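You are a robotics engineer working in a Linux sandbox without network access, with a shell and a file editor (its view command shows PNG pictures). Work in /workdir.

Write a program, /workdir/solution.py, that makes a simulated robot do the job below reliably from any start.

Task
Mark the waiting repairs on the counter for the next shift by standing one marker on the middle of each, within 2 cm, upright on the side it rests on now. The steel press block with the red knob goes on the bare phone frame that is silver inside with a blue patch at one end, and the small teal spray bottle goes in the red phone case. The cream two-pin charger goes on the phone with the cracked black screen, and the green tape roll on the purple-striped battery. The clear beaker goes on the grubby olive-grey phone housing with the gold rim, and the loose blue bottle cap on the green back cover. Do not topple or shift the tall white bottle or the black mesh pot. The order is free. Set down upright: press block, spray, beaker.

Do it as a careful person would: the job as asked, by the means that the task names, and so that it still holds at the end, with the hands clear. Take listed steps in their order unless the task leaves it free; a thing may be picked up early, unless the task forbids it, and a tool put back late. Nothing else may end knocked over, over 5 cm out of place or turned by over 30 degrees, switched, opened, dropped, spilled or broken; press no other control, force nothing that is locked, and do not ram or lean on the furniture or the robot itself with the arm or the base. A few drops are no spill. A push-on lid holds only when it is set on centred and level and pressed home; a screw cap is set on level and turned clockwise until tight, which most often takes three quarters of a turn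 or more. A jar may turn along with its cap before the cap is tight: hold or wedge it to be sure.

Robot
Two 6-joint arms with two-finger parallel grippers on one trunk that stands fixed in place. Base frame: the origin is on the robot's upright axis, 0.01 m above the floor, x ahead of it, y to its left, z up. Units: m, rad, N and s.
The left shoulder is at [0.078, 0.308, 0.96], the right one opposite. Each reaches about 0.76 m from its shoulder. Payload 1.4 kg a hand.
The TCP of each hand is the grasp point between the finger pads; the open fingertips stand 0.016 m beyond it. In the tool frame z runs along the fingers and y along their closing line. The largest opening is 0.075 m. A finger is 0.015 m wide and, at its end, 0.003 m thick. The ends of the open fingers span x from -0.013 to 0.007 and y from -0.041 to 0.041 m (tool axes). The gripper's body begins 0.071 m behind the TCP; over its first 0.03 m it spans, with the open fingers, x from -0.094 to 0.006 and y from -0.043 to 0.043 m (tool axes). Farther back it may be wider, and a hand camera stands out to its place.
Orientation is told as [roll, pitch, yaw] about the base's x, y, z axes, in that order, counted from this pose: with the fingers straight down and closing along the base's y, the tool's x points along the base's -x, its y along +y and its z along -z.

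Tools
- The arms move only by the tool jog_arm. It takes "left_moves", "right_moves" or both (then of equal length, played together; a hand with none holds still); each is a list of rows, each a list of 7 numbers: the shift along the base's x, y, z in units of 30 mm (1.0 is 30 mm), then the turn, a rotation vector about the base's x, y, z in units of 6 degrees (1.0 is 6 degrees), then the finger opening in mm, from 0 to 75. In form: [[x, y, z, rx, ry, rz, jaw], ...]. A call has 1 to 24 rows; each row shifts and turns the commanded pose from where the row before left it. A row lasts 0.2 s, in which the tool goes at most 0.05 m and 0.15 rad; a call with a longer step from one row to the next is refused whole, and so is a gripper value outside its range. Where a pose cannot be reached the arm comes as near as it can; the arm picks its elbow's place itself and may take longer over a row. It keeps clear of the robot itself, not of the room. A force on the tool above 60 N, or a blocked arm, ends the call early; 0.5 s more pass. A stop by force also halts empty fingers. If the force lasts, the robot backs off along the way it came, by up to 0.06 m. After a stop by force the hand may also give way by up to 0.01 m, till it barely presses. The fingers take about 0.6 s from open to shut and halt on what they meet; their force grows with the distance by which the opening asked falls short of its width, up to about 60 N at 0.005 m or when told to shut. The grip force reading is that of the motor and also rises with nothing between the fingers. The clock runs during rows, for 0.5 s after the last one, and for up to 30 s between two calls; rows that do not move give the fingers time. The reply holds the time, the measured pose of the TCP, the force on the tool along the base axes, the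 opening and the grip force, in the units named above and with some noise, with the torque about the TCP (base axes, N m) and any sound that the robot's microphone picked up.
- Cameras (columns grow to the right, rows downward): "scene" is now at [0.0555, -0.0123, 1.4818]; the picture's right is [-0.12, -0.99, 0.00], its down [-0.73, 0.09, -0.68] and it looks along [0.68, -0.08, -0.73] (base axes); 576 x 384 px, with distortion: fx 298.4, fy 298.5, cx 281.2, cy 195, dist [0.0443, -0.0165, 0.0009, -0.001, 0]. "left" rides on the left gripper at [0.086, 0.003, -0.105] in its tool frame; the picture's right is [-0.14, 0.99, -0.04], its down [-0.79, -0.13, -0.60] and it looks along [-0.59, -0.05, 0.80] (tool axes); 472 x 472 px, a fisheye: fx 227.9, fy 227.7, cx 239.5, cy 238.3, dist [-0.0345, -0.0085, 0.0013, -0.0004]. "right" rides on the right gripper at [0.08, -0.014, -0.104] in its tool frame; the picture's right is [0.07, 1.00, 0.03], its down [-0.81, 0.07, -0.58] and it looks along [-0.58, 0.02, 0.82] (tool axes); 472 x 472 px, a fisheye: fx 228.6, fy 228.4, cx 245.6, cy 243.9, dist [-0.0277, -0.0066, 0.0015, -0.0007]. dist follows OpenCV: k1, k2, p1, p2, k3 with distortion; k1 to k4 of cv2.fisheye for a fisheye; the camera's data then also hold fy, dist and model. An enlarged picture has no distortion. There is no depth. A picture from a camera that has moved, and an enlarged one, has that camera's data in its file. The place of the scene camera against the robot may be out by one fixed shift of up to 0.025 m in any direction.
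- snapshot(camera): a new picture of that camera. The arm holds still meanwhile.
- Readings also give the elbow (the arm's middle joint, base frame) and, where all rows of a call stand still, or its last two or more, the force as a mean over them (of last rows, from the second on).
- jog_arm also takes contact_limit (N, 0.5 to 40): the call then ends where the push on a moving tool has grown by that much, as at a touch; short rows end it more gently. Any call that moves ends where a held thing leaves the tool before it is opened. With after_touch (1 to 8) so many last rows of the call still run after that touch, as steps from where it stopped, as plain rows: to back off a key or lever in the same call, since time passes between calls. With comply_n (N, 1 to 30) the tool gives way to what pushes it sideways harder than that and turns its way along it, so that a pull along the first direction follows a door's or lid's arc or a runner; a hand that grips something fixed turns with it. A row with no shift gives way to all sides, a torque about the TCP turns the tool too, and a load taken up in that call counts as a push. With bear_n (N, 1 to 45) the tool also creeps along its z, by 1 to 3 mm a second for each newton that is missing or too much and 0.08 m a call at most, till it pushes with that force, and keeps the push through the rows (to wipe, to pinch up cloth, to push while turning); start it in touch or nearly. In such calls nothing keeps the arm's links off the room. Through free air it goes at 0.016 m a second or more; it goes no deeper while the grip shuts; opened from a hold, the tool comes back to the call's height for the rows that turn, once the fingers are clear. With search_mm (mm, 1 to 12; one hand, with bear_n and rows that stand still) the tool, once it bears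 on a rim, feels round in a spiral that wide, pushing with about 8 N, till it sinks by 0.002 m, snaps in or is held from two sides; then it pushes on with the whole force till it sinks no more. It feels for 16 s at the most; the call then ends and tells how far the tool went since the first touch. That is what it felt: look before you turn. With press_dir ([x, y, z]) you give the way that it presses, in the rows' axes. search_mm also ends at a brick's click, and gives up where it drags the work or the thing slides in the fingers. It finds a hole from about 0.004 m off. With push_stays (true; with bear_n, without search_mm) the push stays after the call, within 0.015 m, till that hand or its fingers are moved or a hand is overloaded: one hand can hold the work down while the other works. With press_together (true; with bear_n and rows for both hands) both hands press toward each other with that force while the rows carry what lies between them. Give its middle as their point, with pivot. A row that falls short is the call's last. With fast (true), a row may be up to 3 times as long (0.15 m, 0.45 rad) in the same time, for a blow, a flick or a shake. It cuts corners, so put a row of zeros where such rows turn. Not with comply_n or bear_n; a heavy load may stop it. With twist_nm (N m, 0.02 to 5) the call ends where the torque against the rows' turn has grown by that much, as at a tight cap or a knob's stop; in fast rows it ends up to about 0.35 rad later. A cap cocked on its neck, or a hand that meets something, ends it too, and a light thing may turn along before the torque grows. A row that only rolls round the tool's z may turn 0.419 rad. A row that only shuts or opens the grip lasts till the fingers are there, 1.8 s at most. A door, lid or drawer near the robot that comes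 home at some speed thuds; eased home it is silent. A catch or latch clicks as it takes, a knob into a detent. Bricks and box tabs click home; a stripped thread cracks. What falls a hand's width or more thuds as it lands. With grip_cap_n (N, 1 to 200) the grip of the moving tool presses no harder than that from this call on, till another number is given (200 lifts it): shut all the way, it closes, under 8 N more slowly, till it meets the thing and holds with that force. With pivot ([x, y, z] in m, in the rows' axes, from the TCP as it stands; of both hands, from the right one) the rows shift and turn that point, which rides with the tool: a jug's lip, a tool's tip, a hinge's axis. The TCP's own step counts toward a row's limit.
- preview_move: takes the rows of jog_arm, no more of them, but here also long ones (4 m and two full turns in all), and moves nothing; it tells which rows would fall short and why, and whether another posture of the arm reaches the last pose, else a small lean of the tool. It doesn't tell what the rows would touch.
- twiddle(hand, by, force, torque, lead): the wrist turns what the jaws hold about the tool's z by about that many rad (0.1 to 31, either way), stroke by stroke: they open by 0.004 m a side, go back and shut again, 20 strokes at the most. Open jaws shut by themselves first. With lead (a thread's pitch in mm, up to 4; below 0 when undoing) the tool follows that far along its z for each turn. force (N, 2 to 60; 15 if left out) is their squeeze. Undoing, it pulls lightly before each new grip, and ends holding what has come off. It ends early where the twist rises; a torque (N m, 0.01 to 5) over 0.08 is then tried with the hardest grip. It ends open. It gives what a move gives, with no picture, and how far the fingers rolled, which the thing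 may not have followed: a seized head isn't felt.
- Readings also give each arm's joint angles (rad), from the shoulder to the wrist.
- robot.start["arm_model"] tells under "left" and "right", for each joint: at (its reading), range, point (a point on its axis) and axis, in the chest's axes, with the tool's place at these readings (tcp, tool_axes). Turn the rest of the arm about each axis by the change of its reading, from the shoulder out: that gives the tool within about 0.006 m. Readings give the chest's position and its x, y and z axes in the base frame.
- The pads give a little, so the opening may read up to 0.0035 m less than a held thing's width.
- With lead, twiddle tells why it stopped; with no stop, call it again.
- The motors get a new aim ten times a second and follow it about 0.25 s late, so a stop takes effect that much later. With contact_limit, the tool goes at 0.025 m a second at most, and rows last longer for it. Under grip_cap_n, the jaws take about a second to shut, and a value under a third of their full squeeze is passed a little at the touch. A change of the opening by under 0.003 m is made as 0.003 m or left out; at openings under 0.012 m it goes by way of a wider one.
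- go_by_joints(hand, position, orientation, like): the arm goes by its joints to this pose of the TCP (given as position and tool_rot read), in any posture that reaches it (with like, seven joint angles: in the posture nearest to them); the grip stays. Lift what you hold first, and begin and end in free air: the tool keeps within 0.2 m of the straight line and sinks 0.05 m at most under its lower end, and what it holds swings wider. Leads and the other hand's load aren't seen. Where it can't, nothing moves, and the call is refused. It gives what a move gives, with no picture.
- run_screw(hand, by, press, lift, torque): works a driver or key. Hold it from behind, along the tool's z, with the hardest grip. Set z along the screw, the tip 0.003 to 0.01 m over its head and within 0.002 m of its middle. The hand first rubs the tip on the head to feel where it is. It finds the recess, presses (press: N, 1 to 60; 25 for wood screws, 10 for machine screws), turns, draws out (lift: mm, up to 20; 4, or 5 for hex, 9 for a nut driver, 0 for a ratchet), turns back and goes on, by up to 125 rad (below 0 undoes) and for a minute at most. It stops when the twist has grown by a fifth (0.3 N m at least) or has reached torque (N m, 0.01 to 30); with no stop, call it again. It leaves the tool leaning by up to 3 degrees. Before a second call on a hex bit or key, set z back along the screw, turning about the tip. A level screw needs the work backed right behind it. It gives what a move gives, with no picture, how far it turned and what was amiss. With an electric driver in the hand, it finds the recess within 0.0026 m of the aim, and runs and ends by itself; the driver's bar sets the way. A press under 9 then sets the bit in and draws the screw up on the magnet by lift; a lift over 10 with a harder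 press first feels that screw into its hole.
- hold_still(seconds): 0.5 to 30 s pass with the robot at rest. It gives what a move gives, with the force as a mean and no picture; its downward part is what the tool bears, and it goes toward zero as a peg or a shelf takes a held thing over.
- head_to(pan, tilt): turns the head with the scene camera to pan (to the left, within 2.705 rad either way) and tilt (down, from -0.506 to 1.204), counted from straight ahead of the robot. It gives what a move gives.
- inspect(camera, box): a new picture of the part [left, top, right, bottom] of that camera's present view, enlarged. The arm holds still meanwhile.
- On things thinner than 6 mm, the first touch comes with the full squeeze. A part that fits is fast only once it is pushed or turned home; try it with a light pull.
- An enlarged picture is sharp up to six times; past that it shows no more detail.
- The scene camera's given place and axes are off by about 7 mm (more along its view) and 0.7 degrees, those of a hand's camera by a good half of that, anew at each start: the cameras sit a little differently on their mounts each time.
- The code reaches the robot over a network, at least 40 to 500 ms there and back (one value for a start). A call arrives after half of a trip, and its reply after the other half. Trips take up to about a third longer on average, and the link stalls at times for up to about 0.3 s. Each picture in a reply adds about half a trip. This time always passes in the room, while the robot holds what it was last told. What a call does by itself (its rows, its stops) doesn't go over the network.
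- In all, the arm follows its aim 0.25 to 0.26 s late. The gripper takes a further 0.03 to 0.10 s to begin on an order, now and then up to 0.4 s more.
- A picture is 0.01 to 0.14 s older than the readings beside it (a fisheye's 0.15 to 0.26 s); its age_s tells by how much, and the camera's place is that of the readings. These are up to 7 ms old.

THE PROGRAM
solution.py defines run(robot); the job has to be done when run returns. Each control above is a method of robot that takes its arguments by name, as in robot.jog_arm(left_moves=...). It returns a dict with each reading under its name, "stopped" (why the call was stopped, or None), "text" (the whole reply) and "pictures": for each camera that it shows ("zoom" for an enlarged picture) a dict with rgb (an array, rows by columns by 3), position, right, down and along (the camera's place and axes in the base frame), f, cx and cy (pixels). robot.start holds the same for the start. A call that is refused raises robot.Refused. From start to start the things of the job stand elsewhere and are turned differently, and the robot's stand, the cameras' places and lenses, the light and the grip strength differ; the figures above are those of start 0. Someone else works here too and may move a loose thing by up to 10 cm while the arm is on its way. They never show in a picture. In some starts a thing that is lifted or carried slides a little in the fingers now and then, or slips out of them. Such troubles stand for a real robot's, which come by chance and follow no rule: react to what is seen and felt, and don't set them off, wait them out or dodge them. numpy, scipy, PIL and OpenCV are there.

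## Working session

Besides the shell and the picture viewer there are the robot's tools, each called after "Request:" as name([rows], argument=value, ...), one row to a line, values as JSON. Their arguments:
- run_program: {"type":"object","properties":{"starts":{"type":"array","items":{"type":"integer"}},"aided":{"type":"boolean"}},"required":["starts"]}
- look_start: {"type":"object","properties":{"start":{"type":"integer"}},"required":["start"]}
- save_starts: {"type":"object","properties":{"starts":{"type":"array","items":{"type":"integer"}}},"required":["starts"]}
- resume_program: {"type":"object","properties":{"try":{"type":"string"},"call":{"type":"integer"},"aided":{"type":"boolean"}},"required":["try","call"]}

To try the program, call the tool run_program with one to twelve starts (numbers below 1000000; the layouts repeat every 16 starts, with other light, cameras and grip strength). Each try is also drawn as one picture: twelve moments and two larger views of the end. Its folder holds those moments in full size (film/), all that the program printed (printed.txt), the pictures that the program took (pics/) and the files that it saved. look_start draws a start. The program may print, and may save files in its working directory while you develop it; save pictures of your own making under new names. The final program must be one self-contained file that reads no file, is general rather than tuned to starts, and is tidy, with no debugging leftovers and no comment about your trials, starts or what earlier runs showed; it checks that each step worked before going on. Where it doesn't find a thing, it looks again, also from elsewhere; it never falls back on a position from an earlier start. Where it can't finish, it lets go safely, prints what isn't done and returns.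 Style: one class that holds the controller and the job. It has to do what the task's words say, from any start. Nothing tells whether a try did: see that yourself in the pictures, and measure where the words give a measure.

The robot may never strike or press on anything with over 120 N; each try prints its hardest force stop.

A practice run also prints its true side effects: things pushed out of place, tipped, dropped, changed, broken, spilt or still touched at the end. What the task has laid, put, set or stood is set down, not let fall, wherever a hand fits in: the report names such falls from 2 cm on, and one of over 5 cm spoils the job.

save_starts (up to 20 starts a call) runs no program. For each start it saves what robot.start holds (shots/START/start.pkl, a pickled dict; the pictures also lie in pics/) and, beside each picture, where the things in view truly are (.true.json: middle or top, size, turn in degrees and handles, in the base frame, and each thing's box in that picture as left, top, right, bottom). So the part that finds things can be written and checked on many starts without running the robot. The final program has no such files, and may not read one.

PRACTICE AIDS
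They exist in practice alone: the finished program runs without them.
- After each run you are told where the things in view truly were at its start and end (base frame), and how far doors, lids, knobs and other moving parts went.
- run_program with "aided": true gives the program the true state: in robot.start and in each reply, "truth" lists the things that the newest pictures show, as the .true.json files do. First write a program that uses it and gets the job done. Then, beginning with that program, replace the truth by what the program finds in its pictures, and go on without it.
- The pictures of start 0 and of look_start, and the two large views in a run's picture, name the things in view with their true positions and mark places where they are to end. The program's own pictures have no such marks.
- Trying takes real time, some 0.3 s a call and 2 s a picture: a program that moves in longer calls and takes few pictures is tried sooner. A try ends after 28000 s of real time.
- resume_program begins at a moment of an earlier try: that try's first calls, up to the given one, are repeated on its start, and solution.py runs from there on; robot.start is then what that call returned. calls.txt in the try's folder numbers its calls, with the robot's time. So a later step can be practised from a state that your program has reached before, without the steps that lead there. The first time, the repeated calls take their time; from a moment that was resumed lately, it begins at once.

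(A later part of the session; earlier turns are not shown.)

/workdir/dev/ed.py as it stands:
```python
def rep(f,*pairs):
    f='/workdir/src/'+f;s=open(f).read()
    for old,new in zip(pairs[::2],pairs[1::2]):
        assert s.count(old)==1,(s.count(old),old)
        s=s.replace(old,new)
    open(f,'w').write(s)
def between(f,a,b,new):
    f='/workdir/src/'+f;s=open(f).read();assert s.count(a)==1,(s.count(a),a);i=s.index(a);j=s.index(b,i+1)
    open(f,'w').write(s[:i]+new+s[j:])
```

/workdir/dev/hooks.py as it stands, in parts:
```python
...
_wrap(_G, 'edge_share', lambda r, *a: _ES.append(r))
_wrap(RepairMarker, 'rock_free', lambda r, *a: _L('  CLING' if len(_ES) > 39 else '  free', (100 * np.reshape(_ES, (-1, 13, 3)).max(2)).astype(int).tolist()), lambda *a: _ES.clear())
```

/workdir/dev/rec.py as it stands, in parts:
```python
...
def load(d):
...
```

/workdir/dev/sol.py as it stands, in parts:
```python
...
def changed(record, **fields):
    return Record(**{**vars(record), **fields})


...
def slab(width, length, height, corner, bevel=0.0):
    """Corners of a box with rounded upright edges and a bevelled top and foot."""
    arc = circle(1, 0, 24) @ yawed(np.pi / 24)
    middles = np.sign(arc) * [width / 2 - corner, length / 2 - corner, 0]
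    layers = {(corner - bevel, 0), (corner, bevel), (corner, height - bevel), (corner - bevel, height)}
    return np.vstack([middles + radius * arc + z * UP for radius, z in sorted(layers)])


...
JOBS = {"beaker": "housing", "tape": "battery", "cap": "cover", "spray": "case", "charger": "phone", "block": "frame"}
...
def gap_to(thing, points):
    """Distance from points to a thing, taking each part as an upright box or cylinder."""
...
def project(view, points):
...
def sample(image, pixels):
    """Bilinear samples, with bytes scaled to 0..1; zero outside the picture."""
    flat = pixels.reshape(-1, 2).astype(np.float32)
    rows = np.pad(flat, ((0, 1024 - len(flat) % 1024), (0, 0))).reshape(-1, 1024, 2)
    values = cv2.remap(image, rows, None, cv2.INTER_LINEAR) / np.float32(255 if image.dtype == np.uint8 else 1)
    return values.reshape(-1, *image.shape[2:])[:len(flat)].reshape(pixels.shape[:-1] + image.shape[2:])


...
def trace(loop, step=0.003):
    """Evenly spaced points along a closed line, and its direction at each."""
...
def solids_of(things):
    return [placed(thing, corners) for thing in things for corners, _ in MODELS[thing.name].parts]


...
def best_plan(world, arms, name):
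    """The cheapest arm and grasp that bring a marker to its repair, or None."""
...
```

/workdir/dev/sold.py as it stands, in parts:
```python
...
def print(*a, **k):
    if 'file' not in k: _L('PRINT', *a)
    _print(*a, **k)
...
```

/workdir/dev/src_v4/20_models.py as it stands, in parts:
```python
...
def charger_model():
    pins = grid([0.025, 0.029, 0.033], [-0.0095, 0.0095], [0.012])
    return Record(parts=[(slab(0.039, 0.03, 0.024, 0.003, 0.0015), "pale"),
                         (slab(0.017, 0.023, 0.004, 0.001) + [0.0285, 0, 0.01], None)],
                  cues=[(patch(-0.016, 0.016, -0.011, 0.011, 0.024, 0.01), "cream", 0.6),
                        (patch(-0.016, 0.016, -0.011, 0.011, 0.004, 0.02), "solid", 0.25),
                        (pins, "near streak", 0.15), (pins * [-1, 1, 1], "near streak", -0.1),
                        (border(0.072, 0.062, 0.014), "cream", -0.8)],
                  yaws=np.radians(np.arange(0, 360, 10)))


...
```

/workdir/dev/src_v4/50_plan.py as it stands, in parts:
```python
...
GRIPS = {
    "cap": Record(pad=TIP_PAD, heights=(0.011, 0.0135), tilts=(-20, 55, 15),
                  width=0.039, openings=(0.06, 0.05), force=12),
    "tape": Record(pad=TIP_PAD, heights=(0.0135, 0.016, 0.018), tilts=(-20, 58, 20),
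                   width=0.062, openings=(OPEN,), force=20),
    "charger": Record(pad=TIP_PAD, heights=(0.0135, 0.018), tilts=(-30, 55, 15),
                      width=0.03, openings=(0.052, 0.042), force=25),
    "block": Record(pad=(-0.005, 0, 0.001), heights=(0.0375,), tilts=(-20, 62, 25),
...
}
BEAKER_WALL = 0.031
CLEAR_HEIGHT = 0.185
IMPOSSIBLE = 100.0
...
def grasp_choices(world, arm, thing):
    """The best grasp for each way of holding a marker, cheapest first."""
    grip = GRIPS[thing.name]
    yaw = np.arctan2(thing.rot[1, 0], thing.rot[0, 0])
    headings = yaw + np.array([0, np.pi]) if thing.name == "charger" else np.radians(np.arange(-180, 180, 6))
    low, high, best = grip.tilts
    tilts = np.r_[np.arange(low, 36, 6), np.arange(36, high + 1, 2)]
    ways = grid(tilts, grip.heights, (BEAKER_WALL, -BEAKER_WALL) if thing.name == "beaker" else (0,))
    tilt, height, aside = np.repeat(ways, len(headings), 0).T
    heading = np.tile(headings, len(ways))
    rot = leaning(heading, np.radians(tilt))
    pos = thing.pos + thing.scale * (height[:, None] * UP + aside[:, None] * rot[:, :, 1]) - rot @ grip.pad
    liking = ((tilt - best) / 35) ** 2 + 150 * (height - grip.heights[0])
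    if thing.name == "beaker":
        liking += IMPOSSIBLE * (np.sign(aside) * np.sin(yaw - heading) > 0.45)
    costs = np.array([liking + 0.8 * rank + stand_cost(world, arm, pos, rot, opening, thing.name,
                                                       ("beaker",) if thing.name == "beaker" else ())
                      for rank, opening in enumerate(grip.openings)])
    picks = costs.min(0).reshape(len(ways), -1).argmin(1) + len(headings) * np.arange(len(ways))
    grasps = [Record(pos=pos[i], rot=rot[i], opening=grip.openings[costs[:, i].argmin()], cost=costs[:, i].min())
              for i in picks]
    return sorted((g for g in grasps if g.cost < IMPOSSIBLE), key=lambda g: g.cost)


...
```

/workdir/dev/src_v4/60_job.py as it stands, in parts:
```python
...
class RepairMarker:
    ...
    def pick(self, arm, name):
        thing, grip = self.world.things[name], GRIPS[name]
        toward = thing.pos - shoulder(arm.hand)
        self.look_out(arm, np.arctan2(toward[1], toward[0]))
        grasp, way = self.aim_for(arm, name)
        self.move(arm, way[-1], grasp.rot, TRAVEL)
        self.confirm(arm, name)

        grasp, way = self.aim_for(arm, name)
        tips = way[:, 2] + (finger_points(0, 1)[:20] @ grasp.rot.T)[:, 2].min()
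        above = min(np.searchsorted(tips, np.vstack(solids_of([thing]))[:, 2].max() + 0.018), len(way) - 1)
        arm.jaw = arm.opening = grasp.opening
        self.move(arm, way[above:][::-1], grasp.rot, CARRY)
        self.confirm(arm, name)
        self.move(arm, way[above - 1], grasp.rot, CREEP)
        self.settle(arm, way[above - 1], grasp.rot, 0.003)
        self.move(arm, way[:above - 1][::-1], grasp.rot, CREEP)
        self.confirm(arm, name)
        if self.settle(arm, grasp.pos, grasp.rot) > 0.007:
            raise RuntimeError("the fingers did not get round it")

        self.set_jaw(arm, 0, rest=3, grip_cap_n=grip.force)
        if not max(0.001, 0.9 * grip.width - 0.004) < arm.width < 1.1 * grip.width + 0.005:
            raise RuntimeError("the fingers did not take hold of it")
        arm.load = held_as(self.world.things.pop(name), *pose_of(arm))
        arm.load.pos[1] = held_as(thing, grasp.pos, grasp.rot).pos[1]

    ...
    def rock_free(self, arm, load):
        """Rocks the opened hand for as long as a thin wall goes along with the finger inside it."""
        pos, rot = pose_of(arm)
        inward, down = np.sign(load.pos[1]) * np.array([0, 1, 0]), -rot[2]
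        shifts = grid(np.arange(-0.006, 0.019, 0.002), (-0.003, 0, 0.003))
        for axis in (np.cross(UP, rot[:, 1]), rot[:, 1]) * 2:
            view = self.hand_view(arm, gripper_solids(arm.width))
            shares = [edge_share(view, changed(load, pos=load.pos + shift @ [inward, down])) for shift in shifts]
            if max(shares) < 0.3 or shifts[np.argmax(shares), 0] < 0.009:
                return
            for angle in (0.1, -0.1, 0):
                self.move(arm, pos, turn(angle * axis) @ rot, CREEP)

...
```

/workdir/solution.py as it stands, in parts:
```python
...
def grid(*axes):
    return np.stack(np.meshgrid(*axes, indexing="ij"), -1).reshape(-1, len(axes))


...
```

View /workdir/dev/v.png

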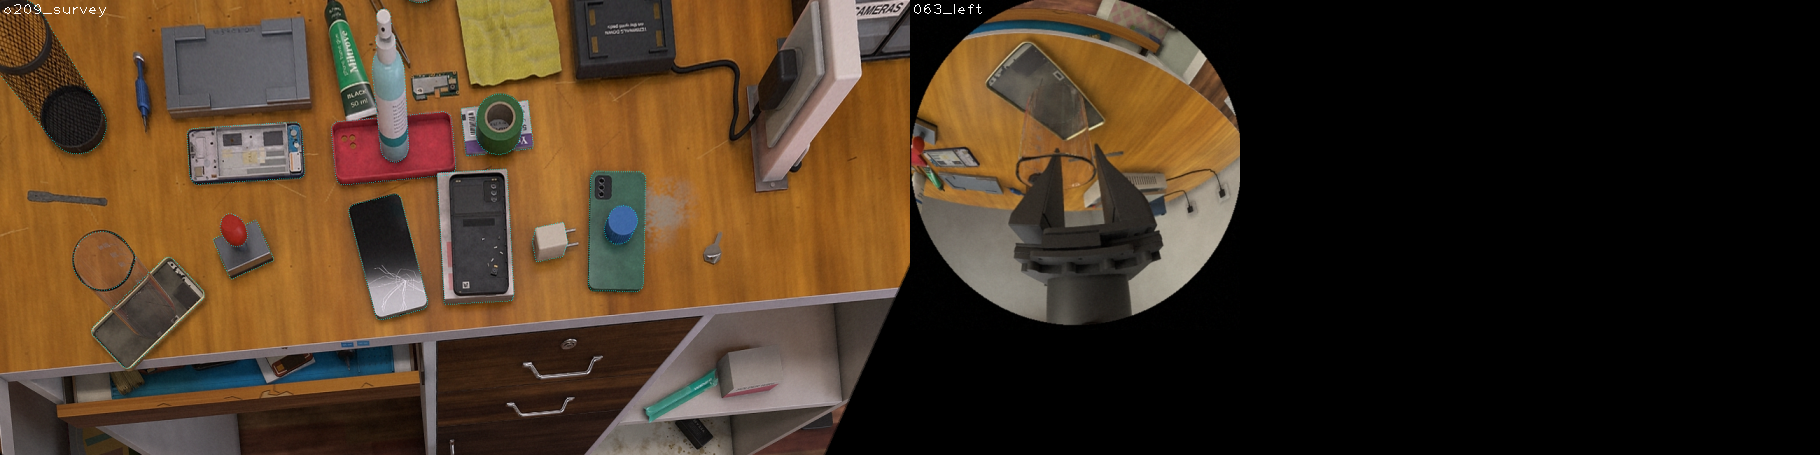

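```bash
cd /workdir/dev && mkdir -p worlds && cat > t22.py <<'E'
# saves, per layout, the world and arms at the first look of each pick
import rec,pickle,glob,re,os,sol as S
done={}
for d in sorted(glob.glob('../runs/022*')+glob.glob('../runs/01[1245]*'))[::-1]:
    lay=int(d.split('start')[1])%16
    if lay in done or not os.path.exists(d+'/log.txt'): continue
    start,calls,states,_=rec.load(d[8:]);out={}
    for n,name in re.findall(r'\[(\d+)\] PICK (\w+)',open(d+'/log.txt').read()):
        st=[s for s in states if s[0]=='look' and s[1]>=int(n)][0]
        out.setdefault(name,st[2])
    done[lay]=out;pickle.dump(out,open(f'worlds/{lay}.pkl','wb'))
print(sorted(done))
E
python t22.py; cat > t23.py <<'E'
import pickle,glob,sys,copy,numpy as np,sol as S,time
np.set_printoptions(precision=0,suppress=True)
N=int(sys.argv[1]);what=sys.argv[2]
for name in sys.argv[3:]:
    bad=[];costs=[];t0=time.time()
    for f in sorted(glob.glob('worlds/*.pkl')):
        rng=np.random.default_rng(int(f[7:-4]));st=pickle.load(open(f,'rb'))[name];w=st['world'];m=name if what=='m' else S.JOBS[name];t=w.things[m];k=0
        ch=pickle.load(open(f,'rb'))['beaker']['world'].things
        for _ in range(200):
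            a=rng.uniform(0,6.28);d=rng.uniform(.03,.1)*np.array([np.cos(a),np.sin(a),0]);u=S.changed(t,pos=t.pos+d)
            P=np.vstack([S.trace(c[S.cv2.convexHull((1e3*c[:,:2]).astype('f'),returnPoints=False)[:,0]])[0] for c in S.solids_of([u])]);P[:,2]=w.level+.002
            if min(S.gap_to(o,P).min() for o in w.things.values() if o.name!=m)<.004: continue
            if S.sample(w.clutter.mask,S.project(w.clutter,P)).max()>.6: continue
            if u.pos[0]<min(o.pos[0] for o in ch.values())-.005: continue
            w2=S.changed(w,things={**w.things,m:u});p=S.best_plan(w2,st['arms'],name);k+=1
            costs.append(p.cost if p else 999)
            if not p: bad.append(f"{f[7:-4]}{d[:2]*1e3}")
            if k==N: break
    print(name,len(costs),'none',len(bad),'>10:',sum(10<c<999 for c in costs),f'{(time.time()-t0)/len(costs):.1f}s',*bad,flush=True)
E
(python t23.py 6 m beaker tape cap > o1.txt &) ; python t23.py 6 m spray charger block > o2.txt; sleep 45; cat o1.txt o2.txt
```

```text
[0, 1, 2, 3, 4, 5, 6, 7, 8, 9, 10, 11, 12, 13, 14, 15]
beaker 96 none 0 >10: 4 0.6s
tape 96 none 0 >10: 7 0.7s
cap 96 none 0 >10: 0 1.0s
spray 96 none 0 >10: 0 2.2s
charger 96 none 9 >10: 2 0.6s 1[ 78. -20.] 1[65. 16.] 1[ 83. -15.] 1[ 57. -13.] 4[ 62. -23.] 4[56. -6.] 4[ 93. -19.] 7[-28.  87.] 8[ 4. 74.]
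block 96 none 0 >10: 0 0.4s
```

```bash
cd /workdir/dev && python - <<'E'
from ed import *
rep('20_models.py','''                         (slab(0.017, 0.023, 0.004, 0.001) + [0.0285, 0, 0.01], None)],''',
'''                         *((slab(0.017, 0.004, 0.004, 0.001) + [0.0285, y, 0.01], None) for y in pins[:2, 1])],''')
rep('50_plan.py','heights=(0.0135, 0.018), tilts=(-30, 55, 15),\n                      width=0.03, openings=(0.052, 0.042)','heights=(0.0135, 0.018, 0.021), tilts=(-30, 55, 15),\n                      width=0.03, openings=(0.054, 0.042)',
'''    headings = yaw + np.array([0, np.pi]) if thing.name == "charger" else np.radians(np.arange(-180, 180, 6))
''','''    headings = yaw + np.radians(np.arange(0, 360, 90 if thing.name == "charger" else 6))
''',
'''    if thing.name == "beaker":
        liking += IMPOSSIBLE * (np.sign(aside) * np.sin(yaw - heading) > 0.45)
''','''    by_spout = np.sign(aside) * np.sin(yaw - heading) > 0.45
    over_pins = (thing.name == "charger") & (np.abs(np.sin(yaw - heading)) > 0.5)
    liking += IMPOSSIBLE * (by_spout | over_pins & (height < grip.heights[-1])) + 3 * over_pins
    width = np.where(over_pins, CHARGER_LENGTH, grip.width)
''',
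'''    grasps = [Record(pos=pos[i], rot=rot[i], opening=grip.openings[costs[:, i].argmin()], cost=costs[:, i].min())
              for i in picks]
''','''    grasps = [Record(pos=pos[i], rot=rot[i], width=width[i], opening=grip.openings[costs[:, i].argmin()],
                     cost=costs[:, i].min()) for i in picks]
''',
'BEAKER_WALL = 0.031\n','BEAKER_WALL, CHARGER_LENGTH = 0.031, 0.039\n')
rep('60_job.py','''        thing, grip = self.world.things[name], GRIPS[name]
''','''        thing = self.world.things[name]
''','grip_cap_n=grip.force','grip_cap_n=GRIPS[name].force','0.9 * grip.width - 0.004) < arm.width < 1.1 * grip.width + 0.005','0.9 * grasp.width - 0.004) < arm.width < 1.1 * grasp.width + 0.005')
E
sh mk.sh d; sed -i 's/if not p: bad.append(f"{f\[7:-4\]}{d\[:2\]\*1e3}")/if not p or p.cost>10: bad.append(f"{f[7:-4]}{d[:2]*1e3}{costs[-1]:.0f}")/' t23.py
(python t23.py 12 m charger beaker tape > o1.txt &) ; python t23.py 4 t beaker tape cap spray charger block > o2.txt; sleep 30; cat o1.txt o2.txt
```

```text
charger 192 none 1 >10: 1 0.6s 1[65. 16.]37
beaker 192 none 6 >10: 6 0.5s 0[-36. -66.]12 0[-30. -69.]48 3[ -8. -97.]66 4[  4. -91.]27 5[ -4. -77.]39 9[ 10. -79.]43
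beaker 64 none 0 >10: 0 0.4s
tape 61 none 2 >10: 2 0.6s 4[ 13. -40.]11 9[88.  3.]13
cap 64 none 0 >10: 0 0.9s
spray 18 none 0 >10: 0 2.3s
charger 64 none 0 >10: 0 0.8s
block 64 none 0 >10: 0 0.4s
```

```bash
cd /workdir/dev && cat o1.txt | tail -1; cat > t24.py <<'E'
import rec,sys,cv2,numpy as np,sol as S
d=sys.argv[1];start,calls,states,_=rec.load(d);ims=[]
for i in range(int(sys.argv[2]),int(sys.argv[3])):
    n,k,r=calls[i]
    if n=='snapshot': ims.append(r['pictures'][k['camera']]['rgb'][::-1,::-1,::-1])
    T=[(t['name'][-7:],t['centre'],t.get('tilt')) for t in r.get('truth') or [] if t['name'] in sys.argv[4:]]
    if T and n!='jog_arm': print(i+1,n,T)
cv2.imwrite('v.png',np.hstack(ims[-4:]))
E
python t24.py 022_start87 36 58 'lab beaker' 'old phone housing'; grep -A3 "^\[51\] WITHDRAW" ../runs/022_start87/log.txt
```

```text
tape 192 none 14 >10: 12 0.5s 1[ 27. -52.]89 1[39. 43.]89 1[52. 83.]999 1[ 35. -56.]999 4[ 13. -40.]34 4[-77.  36.]12 4[-27. -92.]11 4[-20. -34.]10 4[-30. -78.]10 4[ -2. -33.]12 4[ 21. -45.]69 4[-39.  38.]10 4[ 4. 35.]10 4[ 17. -72.]15
37 snapshot [(' beaker', [0.451, 0.383, 0.878], 1), ('housing', [0.462, 0.465, 0.803], 0)]
39 snapshot [(' beaker', [0.456, 0.437, 0.878], 1), ('housing', [0.462, 0.465, 0.803], 0)]
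51 snapshot [(' beaker', [0.461, 0.475, 0.85], 0), ('housing', [0.457, 0.469, 0.803], 0)]
54 go_by_joints [(' beaker', [0.461, 0.475, 0.85], 0), ('housing', [0.457, 0.469, 0.803], 0)]
55 inspect [(' beaker', [0.461, 0.475, 0.85], 0), ('housing', [0.457, 0.469, 0.803], 0)]
56 inspect [(' beaker', [0.461, 0.475, 0.85], 0), ('housing', [0.457, 0.469, 0.803], 0)]
57 inspect [(' beaker', [0.461, 0.475, 0.85], 0), ('housing', [0.457, 0.469, 0.803], 0)]
58 inspect [(' beaker', [0.461, 0.475, 0.85], 0), ('housing', [0.457, 0.469, 0.803], 0)]
[51] WITHDRAW beaker
[52]      l at[436.5 474.7 190.2] lag[-0.4 -0.   5.2] w31.5 g0.1 F[-0.4 -0.1 -2. ] el1.32
[53]      l at[291.7 400.7 203.9] lag[-1.7 -2.   0.9] w31.5 g0.0 F[4.9 1.3 1.2] el1.55
[60] SURVEY cpu34 mem327 level 0.8002 missing set() spr92/99 blo94/100 cap100/100 tap100/86 bot90/100 pot84/91 cas92/98 cov94/93 bat94/100 fra83/97 hou72/86 box88/99 pho99/100 cha94/91 bea92/99
```

View /workdir/dev/v.png

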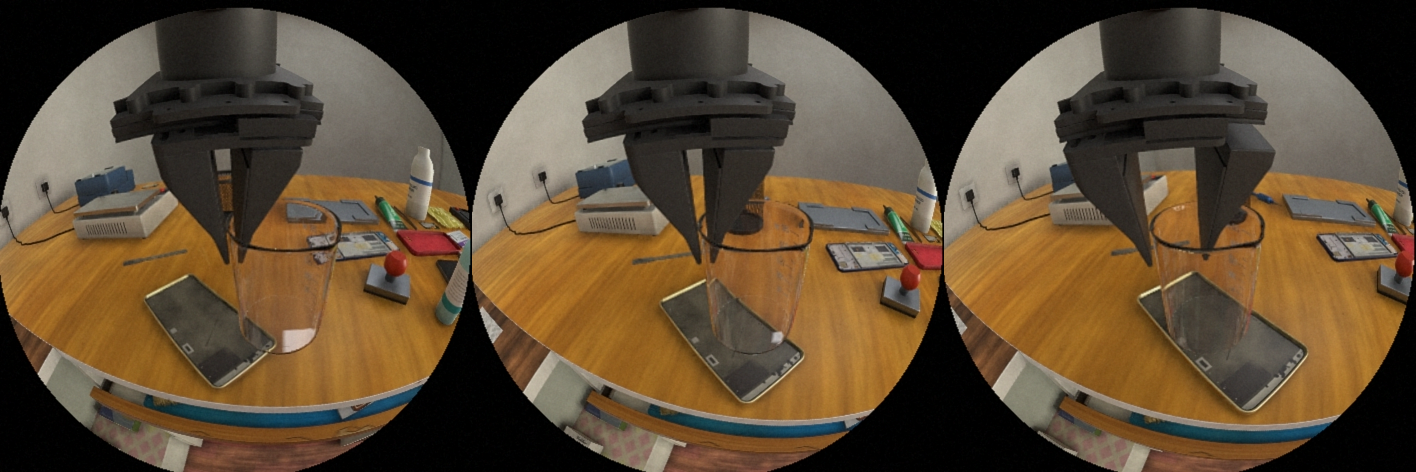

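```bash
cd /workdir/dev && python - <<'E'
from ed import *
rep('60_job.py','goes along with the finger inside it.','has gone along with one of the fingers.',
'''        inward, down = np.sign(load.pos[1]) * np.array([0, 1, 0]), -rot[2]
        shifts = grid(np.arange(-0.006, 0.019, 0.002), (-0.003, 0, 0.003))
''','''        shifts = grid(np.arange(-0.018, 0.019, 0.002), (-0.003, 0, 0.003)) @ [(0, 1, 0), rot[2]]
''','load.pos + shift @ [inward, down]','load.pos + shift','shifts[np.argmax(shares), 0] < 0.009','abs(shifts[np.argmax(shares), 1]) < 0.009')
E
sed -i 's/len(_ES) > 39/len(_ES) > 57/; s/(-1, 13, 3)/(-1, 19, 3)/' hooks.py; sh mk.sh d; sed -i 's/ + 3 \* over_pins/ - 6 * over_pins/' ../solution.py; grep -c "6 \* over_pins" ../solution.py
```

```text
1
```

Request:
run_program(starts=[84,88,89,90,91,92,93,94], aided=true)

```text
start 84: the program ran to its end; ended at 490 s after 279 calls; force stops 0; side effects: none; picture: runs/023_start84/film.png
truly, at the start (base frame, m): display press block middle [0.572, 0.25, 0.825], turned -67.0 degrees; blue phone frame middle [0.707, 0.247, 0.803], turned 3.0 degrees; water bottle cap middle [0.578, -0.16, 0.808], turned -49.0 degrees; phone back cover middle [0.595, -0.259, 0.803], turned -91.0 degrees; insulating tape middle [0.745, -0.219, 0.809], turned 28.0 degrees; purple-striped phone battery middle [0.738, -0.097, 0.802], turned 6.0 degrees; phone charger middle [0.516, -0.165, 0.812], turned -79.0 degrees; cracked phone middle [0.562, 0.053, 0.804], turned -76.0 degrees; screen cleaner spray middle [0.492, 0.114, 0.861], turned -9.0 degrees; phone case middle [0.708, 0.045, 0.805], turned 5.0 degrees; lab beaker middle [0.492, 0.209, 0.847], turned 86.0 degrees; old phone housing middle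 [0.489, 0.383, 0.803], turned 43.0 degrees; distilled water bottle middle [0.942, 0.007, 0.887], turned -138.0 degrees; pen pot middle [0.753, 0.481, 0.85], turned -67.0 degrees; spray button middle [0.492, 0.114, 0.935], slid to -0.0 (shut 0.0, open 0.005); square brass spacer middle [0.131, 0.681, 0.802], turned -5.0 degrees
truly, at the end (base frame, m): display press block middle [0.712, 0.247, 0.828], turned -91.0 degrees; blue phone frame middle [0.707, 0.247, 0.803], turned 3.0 degrees; water bottle cap middle [0.596, -0.26, 0.814], turned -60.0 degrees; phone back cover middle [0.595, -0.259, 0.803], turned -91.0 degrees; insulating tape middle [0.734, -0.098, 0.814], turned 57.0 degrees; purple-striped phone battery middle [0.738, -0.097, 0.802], turned 6.0 degrees; phone charger middle [0.567, 0.053, 0.82], turned -59.0 degrees; cracked phone middle [0.562, 0.053, 0.804], turned -76.0 degrees; screen cleaner spray middle [0.71, 0.045, 0.862], turned 1.0 degrees; phone case middle [0.708, 0.045, 0.804], turned 5.0 degrees; lab beaker middle [0.491, 0.377, 0.85], turned 100.0 degrees; old phone housing middle [0.489, 0.382, 0.803], turned 44.0 degrees; distilled water bottle middle [0.942, 0.007, 0.887], turned -138.0 degrees; pen pot middle [0.753, 0.481, 0.85], turned -67.0 degrees; display flex cable middle [0.2, 0.733, 0.8], turned -85.0 degrees; bubble wrap sheet middle [0.269, 0.771, 0.8], its own corners [[0.164, 0.827, 0.8], [0.175, 0.697, 0.8], [0.375, 0.715, 0.8], [0.363, 0.844, 0.8]], 100% lying open
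truly, parts that move: spray button slides from 0 (shut) to 5 (open) mm: -0 at the start, -0 to -0 on the way, -0 at the end; drawer lock turns from 0 (shut) to 90 (open) degrees: -0 at the start, -0 to -0 on the way, -0 at the end; pull-out work tray slides from 0 (shut) to 318 (open) mm: 0 at the start, 0 to 0 on the way, 0 at the end; charger power button slides from 0 (shut) to 3 (open) mm: -0 at the start, -0 to -0 on the way, -0 at the end; top drawer slides from 0 (shut) to 320 (open) mm: 0 at the start, 0 to 0 on the way, 0 at the end
All six markers stand on their repairs.

start 88: the program ran to its end; ended at 429 s after 300 calls; force stops 0; side effects: none; picture: runs/023_start88/film.png
truly, at the start (base frame, m): display press block middle [0.529, 0.171, 0.823], turned -162.0 degrees; blue phone frame middle [0.629, 0.173, 0.802], turned 12.0 degrees; water bottle cap middle [0.507, -0.21, 0.806], turned -92.0 degrees; phone back cover middle [0.519, -0.296, 0.801], turned -95.0 degrees; insulating tape middle [0.668, -0.295, 0.807], turned 88.0 degrees; purple-striped phone battery middle [0.661, -0.161, 0.8], turned -171.0 degrees; phone charger middle [0.408, -0.226, 0.81], turned -95.0 degrees; cracked phone middle [0.496, -0.004, 0.802], turned -84.0 degrees; screen cleaner spray middle [0.478, 0.068, 0.859], turned 116.0 degrees; phone case middle [0.641, -0.009, 0.803], turned 12.0 degrees; lab beaker middle [0.417, 0.16, 0.845], turned 7.0 degrees; old phone housing middle [0.427, 0.347, 0.801], turned -180.0 degrees; distilled water bottle middle [0.816, -0.033, 0.885], turned -84.0 degrees; pen pot middle [0.673, 0.406, 0.846], turned 9.0 degrees; spray button middle [0.478, 0.068, 0.933], slid to -0.0 (shut 0.0, open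 0.005); phone back cover middle [0.515, -0.12, 0.813], turned 92.0 degrees
truly, at the end (base frame, m): display press block middle [0.632, 0.174, 0.83], turned -157.0 degrees; blue phone frame middle [0.631, 0.173, 0.802], turned 12.0 degrees; water bottle cap middle [0.518, -0.296, 0.812], turned -92.0 degrees; phone back cover middle [0.519, -0.296, 0.801], turned -95.0 degrees; insulating tape middle [0.655, -0.15, 0.812], turned 121.0 degrees; purple-striped phone battery middle [0.662, -0.161, 0.8], turned -171.0 degrees; phone charger middle [0.499, -0.007, 0.818], turned -73.0 degrees; cracked phone middle [0.496, -0.004, 0.802], turned -84.0 degrees; screen cleaner spray middle [0.642, -0.009, 0.861], turned 104.0 degrees; phone case middle [0.641, -0.009, 0.803], turned 12.0 degrees; lab beaker middle [0.424, 0.344, 0.848], turned 19.0 degrees; old phone housing middle [0.427, 0.347, 0.801], turned -180.0 degrees; distilled water bottle middle [0.816, -0.033, 0.885], turned -84.0 degrees; pen pot middle [0.673, 0.406, 0.846], turned 9.0 degrees; bubble wrap sheet middle [0.193, 0.718, 0.798], its own corners [[0.087, 0.773, 0.798], [0.1, 0.644, 0.798], [0.299, 0.663, 0.798], [0.286, 0.792, 0.798]], 100% lying open; crumpled clear wrapper middle [0.019, 0.668, 0.804], its own corners [[-0.05, 0.708, 0.808], [-0.001, 0.646, 0.831], [0.089, 0.628, 0.806], [0.036, 0.678, 0.823]], 79% lying open
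truly, parts that move: spray button slides from 0 (shut) to 5 (open) mm: -0 at the start, -0 to -0 on the way, -0 at the end; drawer lock turns from 0 (shut) to 90 (open) degrees: -0 at the start, -0 to -0 on the way, -0 at the end
beaker: something has been moved
All six markers stand on their repairs.

start 89: the program ran to its end; ended at 413 s after 281 calls; force stops 0; side effects: none; picture: runs/023_start89/film.png
truly, at the start (base frame, m): display press block middle [0.548, 0.124, 0.832], turned 96.0 degrees; blue phone frame middle [0.646, 0.147, 0.811], turned 169.0 degrees; water bottle cap middle [0.523, -0.268, 0.815], turned -50.0 degrees; phone back cover middle [0.532, -0.353, 0.81], turned -92.0 degrees; insulating tape middle [0.672, -0.34, 0.817], turned 164.0 degrees; purple-striped phone battery middle [0.679, -0.225, 0.809], turned 84.0 degrees; phone charger middle [0.436, -0.268, 0.819], turned -86.0 degrees; cracked phone middle [0.519, -0.058, 0.811], turned -95.0 degrees; screen cleaner spray middle [0.476, 0.05, 0.869], turned 17.0 degrees; phone case middle [0.66, -0.067, 0.812], turned 0.0 degrees; lab beaker middle [0.464, 0.14, 0.855], turned -73.0 degrees; old phone housing middle [0.475, 0.29, 0.811], turned 178.0 degrees; distilled water bottle middle [0.839, -0.11, 0.895], turned -130.0 degrees; pen pot middle [0.74, 0.352, 0.853], turned 28.0 degrees; spray button middle [0.476, 0.05, 0.942], slid to -0.0 (shut 0.0, open 0.005); square brass spacer middle [0.136, 0.613, 0.81], turned -10.0 degrees
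truly, at the end (base frame, m): display press block middle [0.653, 0.145, 0.838], turned 101.0 degrees; blue phone frame middle [0.646, 0.147, 0.811], turned 169.0 degrees; water bottle cap middle [0.53, -0.355, 0.821], turned -32.0 degrees; phone back cover middle [0.532, -0.353, 0.81], turned -92.0 degrees; insulating tape middle [0.683, -0.226, 0.821], turned 149.0 degrees; purple-striped phone battery middle [0.68, -0.225, 0.809], turned 84.0 degrees; phone charger middle [0.522, -0.06, 0.827], turned -79.0 degrees; cracked phone middle [0.519, -0.058, 0.811], turned -95.0 degrees; screen cleaner spray middle [0.664, -0.065, 0.87], turned -1.0 degrees; phone case middle [0.66, -0.067, 0.812], turned 0.0 degrees; lab beaker middle [0.471, 0.291, 0.858], turned -49.0 degrees; old phone housing middle [0.473, 0.29, 0.811], turned 178.0 degrees; distilled water bottle middle [0.839, -0.11, 0.895], turned -130.0 degrees; pen pot middle [0.74, 0.352, 0.853], turned 28.0 degrees; display flex cable middle [0.209, 0.66, 0.808], turned -90.0 degrees; bubble wrap sheet middle [0.281, 0.692, 0.807], its own corners [[0.181, 0.756, 0.807], [0.182, 0.626, 0.807], [0.381, 0.628, 0.807], [0.381, 0.758, 0.808]], 100% lying open
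truly, parts that move: spray button slides from 0 (shut) to 5 (open) mm: -0 at the start, -0 to -0 on the way, -0 at the end; charger power button slides from 0 (shut) to 3 (open) mm: -0 at the start, -0 to -0 on the way, -0 at the end; top drawer slides from 0 (shut) to 320 (open) mm: 0 at the start, 0 to 0 on the way, 0 at the end; drawer lock turns from 0 (shut) to 90 (open) degrees: -0 at the start, -0 to -0 on the way, -0 at the end; pull-out work tray slides from 0 (shut) to 318 (open) mm: 0 at the start, 0 to 0 on the way, 0 at the end
All six markers stand on their repairs.

start 90: the program ran to its end; ended at 524 s after 276 calls; force stops 0; side effects: none; picture: runs/023_start90/film.png
truly, at the start (base frame, m): display press block middle [0.54, 0.224, 0.825], turned -111.0 degrees; blue phone frame middle [0.631, 0.214, 0.803], turned 7.0 degrees; water bottle cap middle [0.514, -0.173, 0.808], turned -72.0 degrees; phone back cover middle [0.525, -0.259, 0.803], turned -83.0 degrees; insulating tape middle [0.663, -0.29, 0.809], turned -80.0 degrees; purple-striped phone battery middle [0.676, -0.12, 0.802], turned 5.0 degrees; phone charger middle [0.443, -0.179, 0.812], turned -85.0 degrees; cracked phone middle [0.503, 0.035, 0.804], turned -90.0 degrees; screen cleaner spray middle [0.438, 0.135, 0.861], turned 30.0 degrees; phone case middle [0.644, 0.03, 0.805], turned 3.0 degrees; lab beaker middle [0.428, 0.272, 0.847], turned -160.0 degrees; old phone housing middle [0.439, 0.419, 0.803], turned -73.0 degrees; distilled water bottle middle [0.811, -0.005, 0.887], turned -61.0 degrees; pen pot middle [0.612, 0.364, 0.85], turned -177.0 degrees; spray button middle [0.438, 0.135, 0.935], slid to -0.0 (shut 0.0, open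 0.005); phone back cover middle [0.516, -0.08, 0.814], turned 90.0 degrees
truly, at the end (base frame, m): display press block middle [0.637, 0.214, 0.83], turned -102.0 degrees; blue phone frame middle [0.636, 0.213, 0.803], turned 6.0 degrees; water bottle cap middle [0.529, -0.259, 0.814], turned -48.0 degrees; phone back cover middle [0.525, -0.259, 0.803], turned -83.0 degrees; insulating tape middle [0.676, -0.12, 0.814], turned -53.0 degrees; purple-striped phone battery middle [0.676, -0.12, 0.802], turned 5.0 degrees; phone charger middle [0.512, 0.036, 0.82], turned -59.0 degrees; cracked phone middle [0.503, 0.035, 0.804], turned -90.0 degrees; screen cleaner spray middle [0.644, 0.031, 0.862], turned 12.0 degrees; phone case middle [0.644, 0.03, 0.804], turned 3.0 degrees; lab beaker middle [0.443, 0.422, 0.85], turned -137.0 degrees; old phone housing middle [0.439, 0.419, 0.803], turned -73.0 degrees; distilled water bottle middle [0.811, -0.005, 0.887], turned -61.0 degrees; pen pot middle [0.612, 0.364, 0.85], turned -177.0 degrees; crumpled clear wrapper middle [0.056, 0.728, 0.806], its own corners [[-0.011, 0.772, 0.809], [0.035, 0.708, 0.833], [0.124, 0.685, 0.807], [0.074, 0.738, 0.825]], 80% lying open; bubble wrap sheet middle [0.231, 0.771, 0.8], its own corners [[0.128, 0.831, 0.8], [0.134, 0.701, 0.8], [0.334, 0.711, 0.8], [0.328, 0.841, 0.8]], 100% lying open
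truly, parts that move: spray button slides from 0 (shut) to 5 (open) mm: -0 at the start, -0 to -0 on the way, -0 at the end; charger power button slides from 0 (shut) to 3 (open) mm: -0 at the start, -0 to -0 on the way, -0 at the end; drawer lock turns from 0 (shut) to 90 (open) degrees: -0 at the start, -0 to -0 on the way, -0 at the end; pull-out work tray slides from 0 (shut) to 318 (open) mm: 0 at the start, 0 to 0 on the way, 0 at the end
All six markers stand on their repairs.

start 91: the program ran to its end; ended at 555 s after 285 calls; force stops 0; side effects: none; picture: runs/023_start91/film.png
truly, at the start (base frame, m): display press block middle [0.561, 0.087, 0.824], turned -10.0 degrees; blue phone frame middle [0.657, 0.115, 0.803], turned 2.0 degrees; water bottle cap middle [0.524, -0.268, 0.807], turned -35.0 degrees; phone back cover middle [0.526, -0.365, 0.802], turned -76.0 degrees; insulating tape middle [0.657, -0.374, 0.809], turned 159.0 degrees; purple-striped phone battery middle [0.689, -0.225, 0.802], turned 16.0 degrees; phone charger middle [0.466, -0.272, 0.811], turned -85.0 degrees; cracked phone middle [0.517, -0.058, 0.804], turned -92.0 degrees; screen cleaner spray middle [0.478, 0.027, 0.861], turned 29.0 degrees; phone case middle [0.662, -0.08, 0.804], turned 9.0 degrees; lab beaker middle [0.458, 0.111, 0.847], turned -66.0 degrees; old phone housing middle [0.56, 0.261, 0.803], turned 84.0 degrees; distilled water bottle middle [0.85, -0.12, 0.887], turned 55.0 degrees; pen pot middle [0.586, 0.369, 0.846], turned -123.0 degrees; spray button middle [0.478, 0.027, 0.934], slid to -0.0 (shut 0.0, open 0.005); square brass spacer middle [0.14, 0.606, 0.802], turned -10.0 degrees
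truly, at the end (base frame, m): display press block middle [0.668, 0.114, 0.83], turned -9.0 degrees; blue phone frame middle [0.657, 0.115, 0.803], turned 2.0 degrees; water bottle cap middle [0.532, -0.364, 0.813], turned -4.0 degrees; phone back cover middle [0.526, -0.365, 0.802], turned -76.0 degrees; insulating tape middle [0.695, -0.224, 0.813], turned 159.0 degrees; purple-striped phone battery middle [0.689, -0.225, 0.802], turned 16.0 degrees; phone charger middle [0.517, -0.063, 0.82], turned -79.0 degrees; cracked phone middle [0.517, -0.058, 0.804], turned -92.0 degrees; screen cleaner spray middle [0.663, -0.08, 0.862], turned 18.0 degrees; phone case middle [0.662, -0.08, 0.804], turned 9.0 degrees; lab beaker middle [0.566, 0.263, 0.852], turned -13.0 degrees; old phone housing middle [0.56, 0.261, 0.803], turned 84.0 degrees; distilled water bottle middle [0.85, -0.12, 0.887], turned 55.0 degrees; pen pot middle [0.586, 0.369, 0.846], turned -123.0 degrees; crumpled clear wrapper middle [0.107, 0.65, 0.806], its own corners [[0.042, 0.697, 0.807], [0.085, 0.629, 0.833], [0.173, 0.605, 0.806], [0.128, 0.66, 0.827]], 80% lying open; display flex cable middle [0.213, 0.653, 0.8], turned -90.0 degrees
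truly, parts that move: spray button slides from 0 (shut) to 5 (open) mm: -0 at the start, -0 to -0 on the way, -0 at the end; drawer lock turns from 0 (shut) to 90 (open) degrees: -0 at the start, -0 to -0 on the way, -0 at the end; top drawer slides from 0 (shut) to 320 (open) mm: 0 at the start, 0 to 0 on the way, 0 at the end; pull-out work tray slides from 0 (shut) to 318 (open) mm: 0 at the start, 0 to 0 on the way, 0 at the end
All six markers stand on their repairs.

start 92: the program ran to its end; ended at 485 s after 299 calls; force stops 0; side effects: none; picture: runs/023_start92/film.png
truly, at the start (base frame, m): display press block middle [0.571, 0.137, 0.82], turned -93.0 degrees; blue phone frame middle [0.652, 0.18, 0.799], turned 2.0 degrees; water bottle cap middle [0.502, -0.193, 0.803], turned -126.0 degrees; phone back cover middle [0.517, -0.29, 0.798], turned -95.0 degrees; insulating tape middle [0.659, -0.297, 0.805], turned 164.0 degrees; purple-striped phone battery middle [0.67, -0.156, 0.798], turned -2.0 degrees; phone charger middle [0.426, -0.208, 0.807], turned -70.0 degrees; cracked phone middle [0.497, 0.002, 0.799], turned -86.0 degrees; screen cleaner spray middle [0.505, 0.095, 0.857], turned -85.0 degrees; phone case middle [0.645, -0.004, 0.8], turned 9.0 degrees; lab beaker middle [0.451, 0.195, 0.843], turned 37.0 degrees; old phone housing middle [0.587, 0.369, 0.799], turned -103.0 degrees; distilled water bottle middle [0.838, -0.048, 0.883], turned 29.0 degrees; pen pot middle [0.79, 0.4, 0.842], turned 10.0 degrees; phone back cover middle [0.516, -0.106, 0.809], turned 86.0 degrees; flat display box middle [0.519, -0.102, 0.801], turned -93.0 degrees
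truly, at the end (base frame, m): display press block middle [0.655, 0.182, 0.823], turned -85.0 degrees; blue phone frame middle [0.652, 0.18, 0.799], turned 2.0 degrees; water bottle cap middle [0.518, -0.291, 0.809], turned -90.0 degrees; phone back cover middle [0.517, -0.29, 0.798], turned -95.0 degrees; insulating tape middle [0.669, -0.153, 0.809], turned -153.0 degrees; purple-striped phone battery middle [0.67, -0.156, 0.798], turned -2.0 degrees; phone charger middle [0.497, -0.002, 0.816], turned -74.0 degrees; cracked phone middle [0.497, 0.002, 0.799], turned -86.0 degrees; screen cleaner spray middle [0.644, -0.003, 0.858], turned -92.0 degrees; phone case middle [0.645, -0.004, 0.8], turned 9.0 degrees; lab beaker middle [0.587, 0.367, 0.846], turned 48.0 degrees; old phone housing middle [0.587, 0.369, 0.799], turned -103.0 degrees; distilled water bottle middle [0.838, -0.048, 0.883], turned 29.0 degrees; pen pot middle [0.79, 0.4, 0.842], turned 10.0 degrees; bubble wrap sheet middle [0.288, 0.763, 0.796], its own corners [[0.189, 0.829, 0.796], [0.187, 0.699, 0.796], [0.387, 0.696, 0.796], [0.389, 0.826, 0.796]], 100% lying open; drawer key middle [0.454, -0.486, 0.796], turned -23.0 degrees
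truly, parts that move: spray button slides from 0 (shut) to 5 (open) mm: -0 at the start, -0 to -0 on the way, -0 at the end; drawer lock turns from 0 (shut) to 90 (open) degrees: -0 at the start, -0 to -0 on the way, -0 at the end; charger power button slides from 0 (shut) to 3 (open) mm: -0 at the start, -0 to -0 on the way, -0 at the end; top drawer slides from 0 (shut) to 320 (open) mm: 0 at the start, 0 to 0 on the way, 0 at the end; pull-out work tray slides from 0 (shut) to 318 (open) mm: 0 at the start, 0 to 0 on the way, 0 at the end
beaker: something has been moved
All six markers stand on their repairs.

start 93: the program ran to its end; ended at 466 s after 283 calls; force stops 0; side effects: none; picture: runs/023_start93/film.png
truly, at the start (base frame, m): display press block middle [0.586, 0.134, 0.83], turned 128.0 degrees; blue phone frame middle [0.688, 0.152, 0.808], turned -8.0 degrees; water bottle cap middle [0.496, -0.213, 0.813], turned -79.0 degrees; phone back cover middle [0.491, -0.312, 0.808], turned -91.0 degrees; insulating tape middle [0.623, -0.363, 0.814], turned -104.0 degrees; purple-striped phone battery middle [0.674, -0.198, 0.807], turned -20.0 degrees; phone charger middle [0.416, -0.216, 0.817], turned -102.0 degrees; cracked phone middle [0.522, -0.005, 0.809], turned -97.0 degrees; screen cleaner spray middle [0.456, 0.089, 0.866], turned 162.0 degrees; phone case middle [0.666, -0.046, 0.81], turned -4.0 degrees; lab beaker middle [0.485, 0.197, 0.852], turned -163.0 degrees; old phone housing middle [0.505, 0.294, 0.808], turned 105.0 degrees; distilled water bottle middle [0.836, -0.109, 0.892], turned 73.0 degrees; pen pot middle [0.647, 0.317, 0.857], turned 106.0 degrees; spray button middle [0.456, 0.089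, 0.94], slid to -0.0 (shut 0.0, open 0.005); square brass spacer middle [0.216, 0.696, 0.807], turned -16.0 degrees
truly, at the end (base frame, m): display press block middle [0.694, 0.153, 0.837], turned 137.0 degrees; blue phone frame middle [0.692, 0.151, 0.808], turned -8.0 degrees; water bottle cap middle [0.495, -0.31, 0.819], turned -85.0 degrees; phone back cover middle [0.491, -0.312, 0.808], turned -91.0 degrees; insulating tape middle [0.68, -0.2, 0.819], turned -87.0 degrees; purple-striped phone battery middle [0.679, -0.197, 0.807], turned -20.0 degrees; phone charger middle [0.528, -0.005, 0.825], turned -57.0 degrees; cracked phone middle [0.522, -0.005, 0.809], turned -97.0 degrees; screen cleaner spray middle [0.667, -0.046, 0.867], turned 146.0 degrees; phone case middle [0.666, -0.046, 0.809], turned -4.0 degrees; lab beaker middle [0.512, 0.296, 0.855], turned -146.0 degrees; old phone housing middle [0.505, 0.294, 0.808], turned 105.0 degrees; distilled water bottle middle [0.836, -0.109, 0.892], turned 73.0 degrees; pen pot middle [0.647, 0.317, 0.857], turned 106.0 degrees; square brass spacer middle [0.216, 0.696, 0.807], turned -16.0 degrees; crumpled clear wrapper middle [0.189, 0.744, 0.811], its own corners [[0.129, 0.797, 0.812], [0.17, 0.735, 0.83], [0.25, 0.691, 0.811], [0.211, 0.752, 0.832]], 79% lying open
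truly, parts that move: spray button slides from 0 (shut) to 5 (open) mm: -0 at the start, -0 to -0 on the way, -0 at the end; drawer lock turns from 0 (shut) to 90 (open) degrees: -0 at the start, -0 to -0 on the way, -0 at the end
All six markers stand on their repairs.

start 94: the program ran to its end; ended at 439 s after 286 calls; force stops 0; side effects: none; picture: runs/023_start94/film.png
truly, at the start (base frame, m): display press block middle [0.542, 0.136, 0.83], turned -118.0 degrees; blue phone frame middle [0.642, 0.11, 0.809], turned -9.0 degrees; water bottle cap middle [0.467, -0.255, 0.813], turned -61.0 degrees; phone back cover middle [0.454, -0.344, 0.808], turned -92.0 degrees; insulating tape middle [0.611, -0.351, 0.814], turned -139.0 degrees; purple-striped phone battery middle [0.636, -0.222, 0.807], turned 2.0 degrees; phone charger middle [0.397, -0.261, 0.817], turned -103.0 degrees; cracked phone middle [0.469, -0.043, 0.809], turned 85.0 degrees; screen cleaner spray middle [0.437, 0.056, 0.866], turned 2.0 degrees; phone case middle [0.627, -0.076, 0.81], turned 1.0 degrees; lab beaker middle [0.446, 0.127, 0.852], turned -127.0 degrees; old phone housing middle [0.585, 0.322, 0.808], turned 178.0 degrees; distilled water bottle middle [0.772, -0.127, 0.892], turned -152.0 degrees; pen pot middle [0.743, 0.377, 0.852], turned 51.0 degrees; spray button middle [0.437, 0.056, 0.94], slid to -0.0 (shut 0.0, open 0.005); phone back cover middle [0.484, -0.169, 0.819], turned 83.0 degrees
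truly, at the end (base frame, m): display press block middle [0.643, 0.109, 0.837], turned -119.0 degrees; blue phone frame middle [0.643, 0.109, 0.809], turned -10.0 degrees; water bottle cap middle [0.457, -0.344, 0.819], turned -67.0 degrees; phone back cover middle [0.454, -0.344, 0.808], turned -92.0 degrees; insulating tape middle [0.638, -0.22, 0.819], turned -140.0 degrees; purple-striped phone battery middle [0.638, -0.222, 0.807], turned 2.0 degrees; phone charger middle [0.476, -0.042, 0.825], turned -60.0 degrees; cracked phone middle [0.469, -0.043, 0.809], turned 85.0 degrees; screen cleaner spray middle [0.632, -0.076, 0.868], turned -18.0 degrees; phone case middle [0.627, -0.076, 0.81], turned 1.0 degrees; lab beaker middle [0.588, 0.327, 0.855], turned -61.0 degrees; old phone housing middle [0.587, 0.322, 0.808], turned 177.0 degrees; distilled water bottle middle [0.772, -0.127, 0.892], turned -152.0 degrees; pen pot middle [0.743, 0.377, 0.852], turned 51.0 degrees; crumpled clear wrapper middle [0.132, 0.693, 0.811], its own corners [[0.069, 0.742, 0.812], [0.113, 0.683, 0.83], [0.196, 0.645, 0.812], [0.153, 0.702, 0.833]], 80% lying open; display flex cable middle [0.236, 0.687, 0.806], turned -95.0 degrees
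truly, parts that move: spray button slides from 0 (shut) to 5 (open) mm: -0 at the start, -0 to -0 on the way, -0 at the end; charger power button slides from 0 (shut) to 3 (open) mm: -0 at the start, -0 to -0 on the way, -0 at the end; drawer lock turns from 0 (shut) to 90 (open) degrees: -0 at the start, -0 to -0 on the way, -0 at the end; pull-out work tray slides from 0 (shut) to 318 (open) mm: 0 at the start, 0 to 0 on the way, 0 at the end
All six markers stand on their repairs.
```

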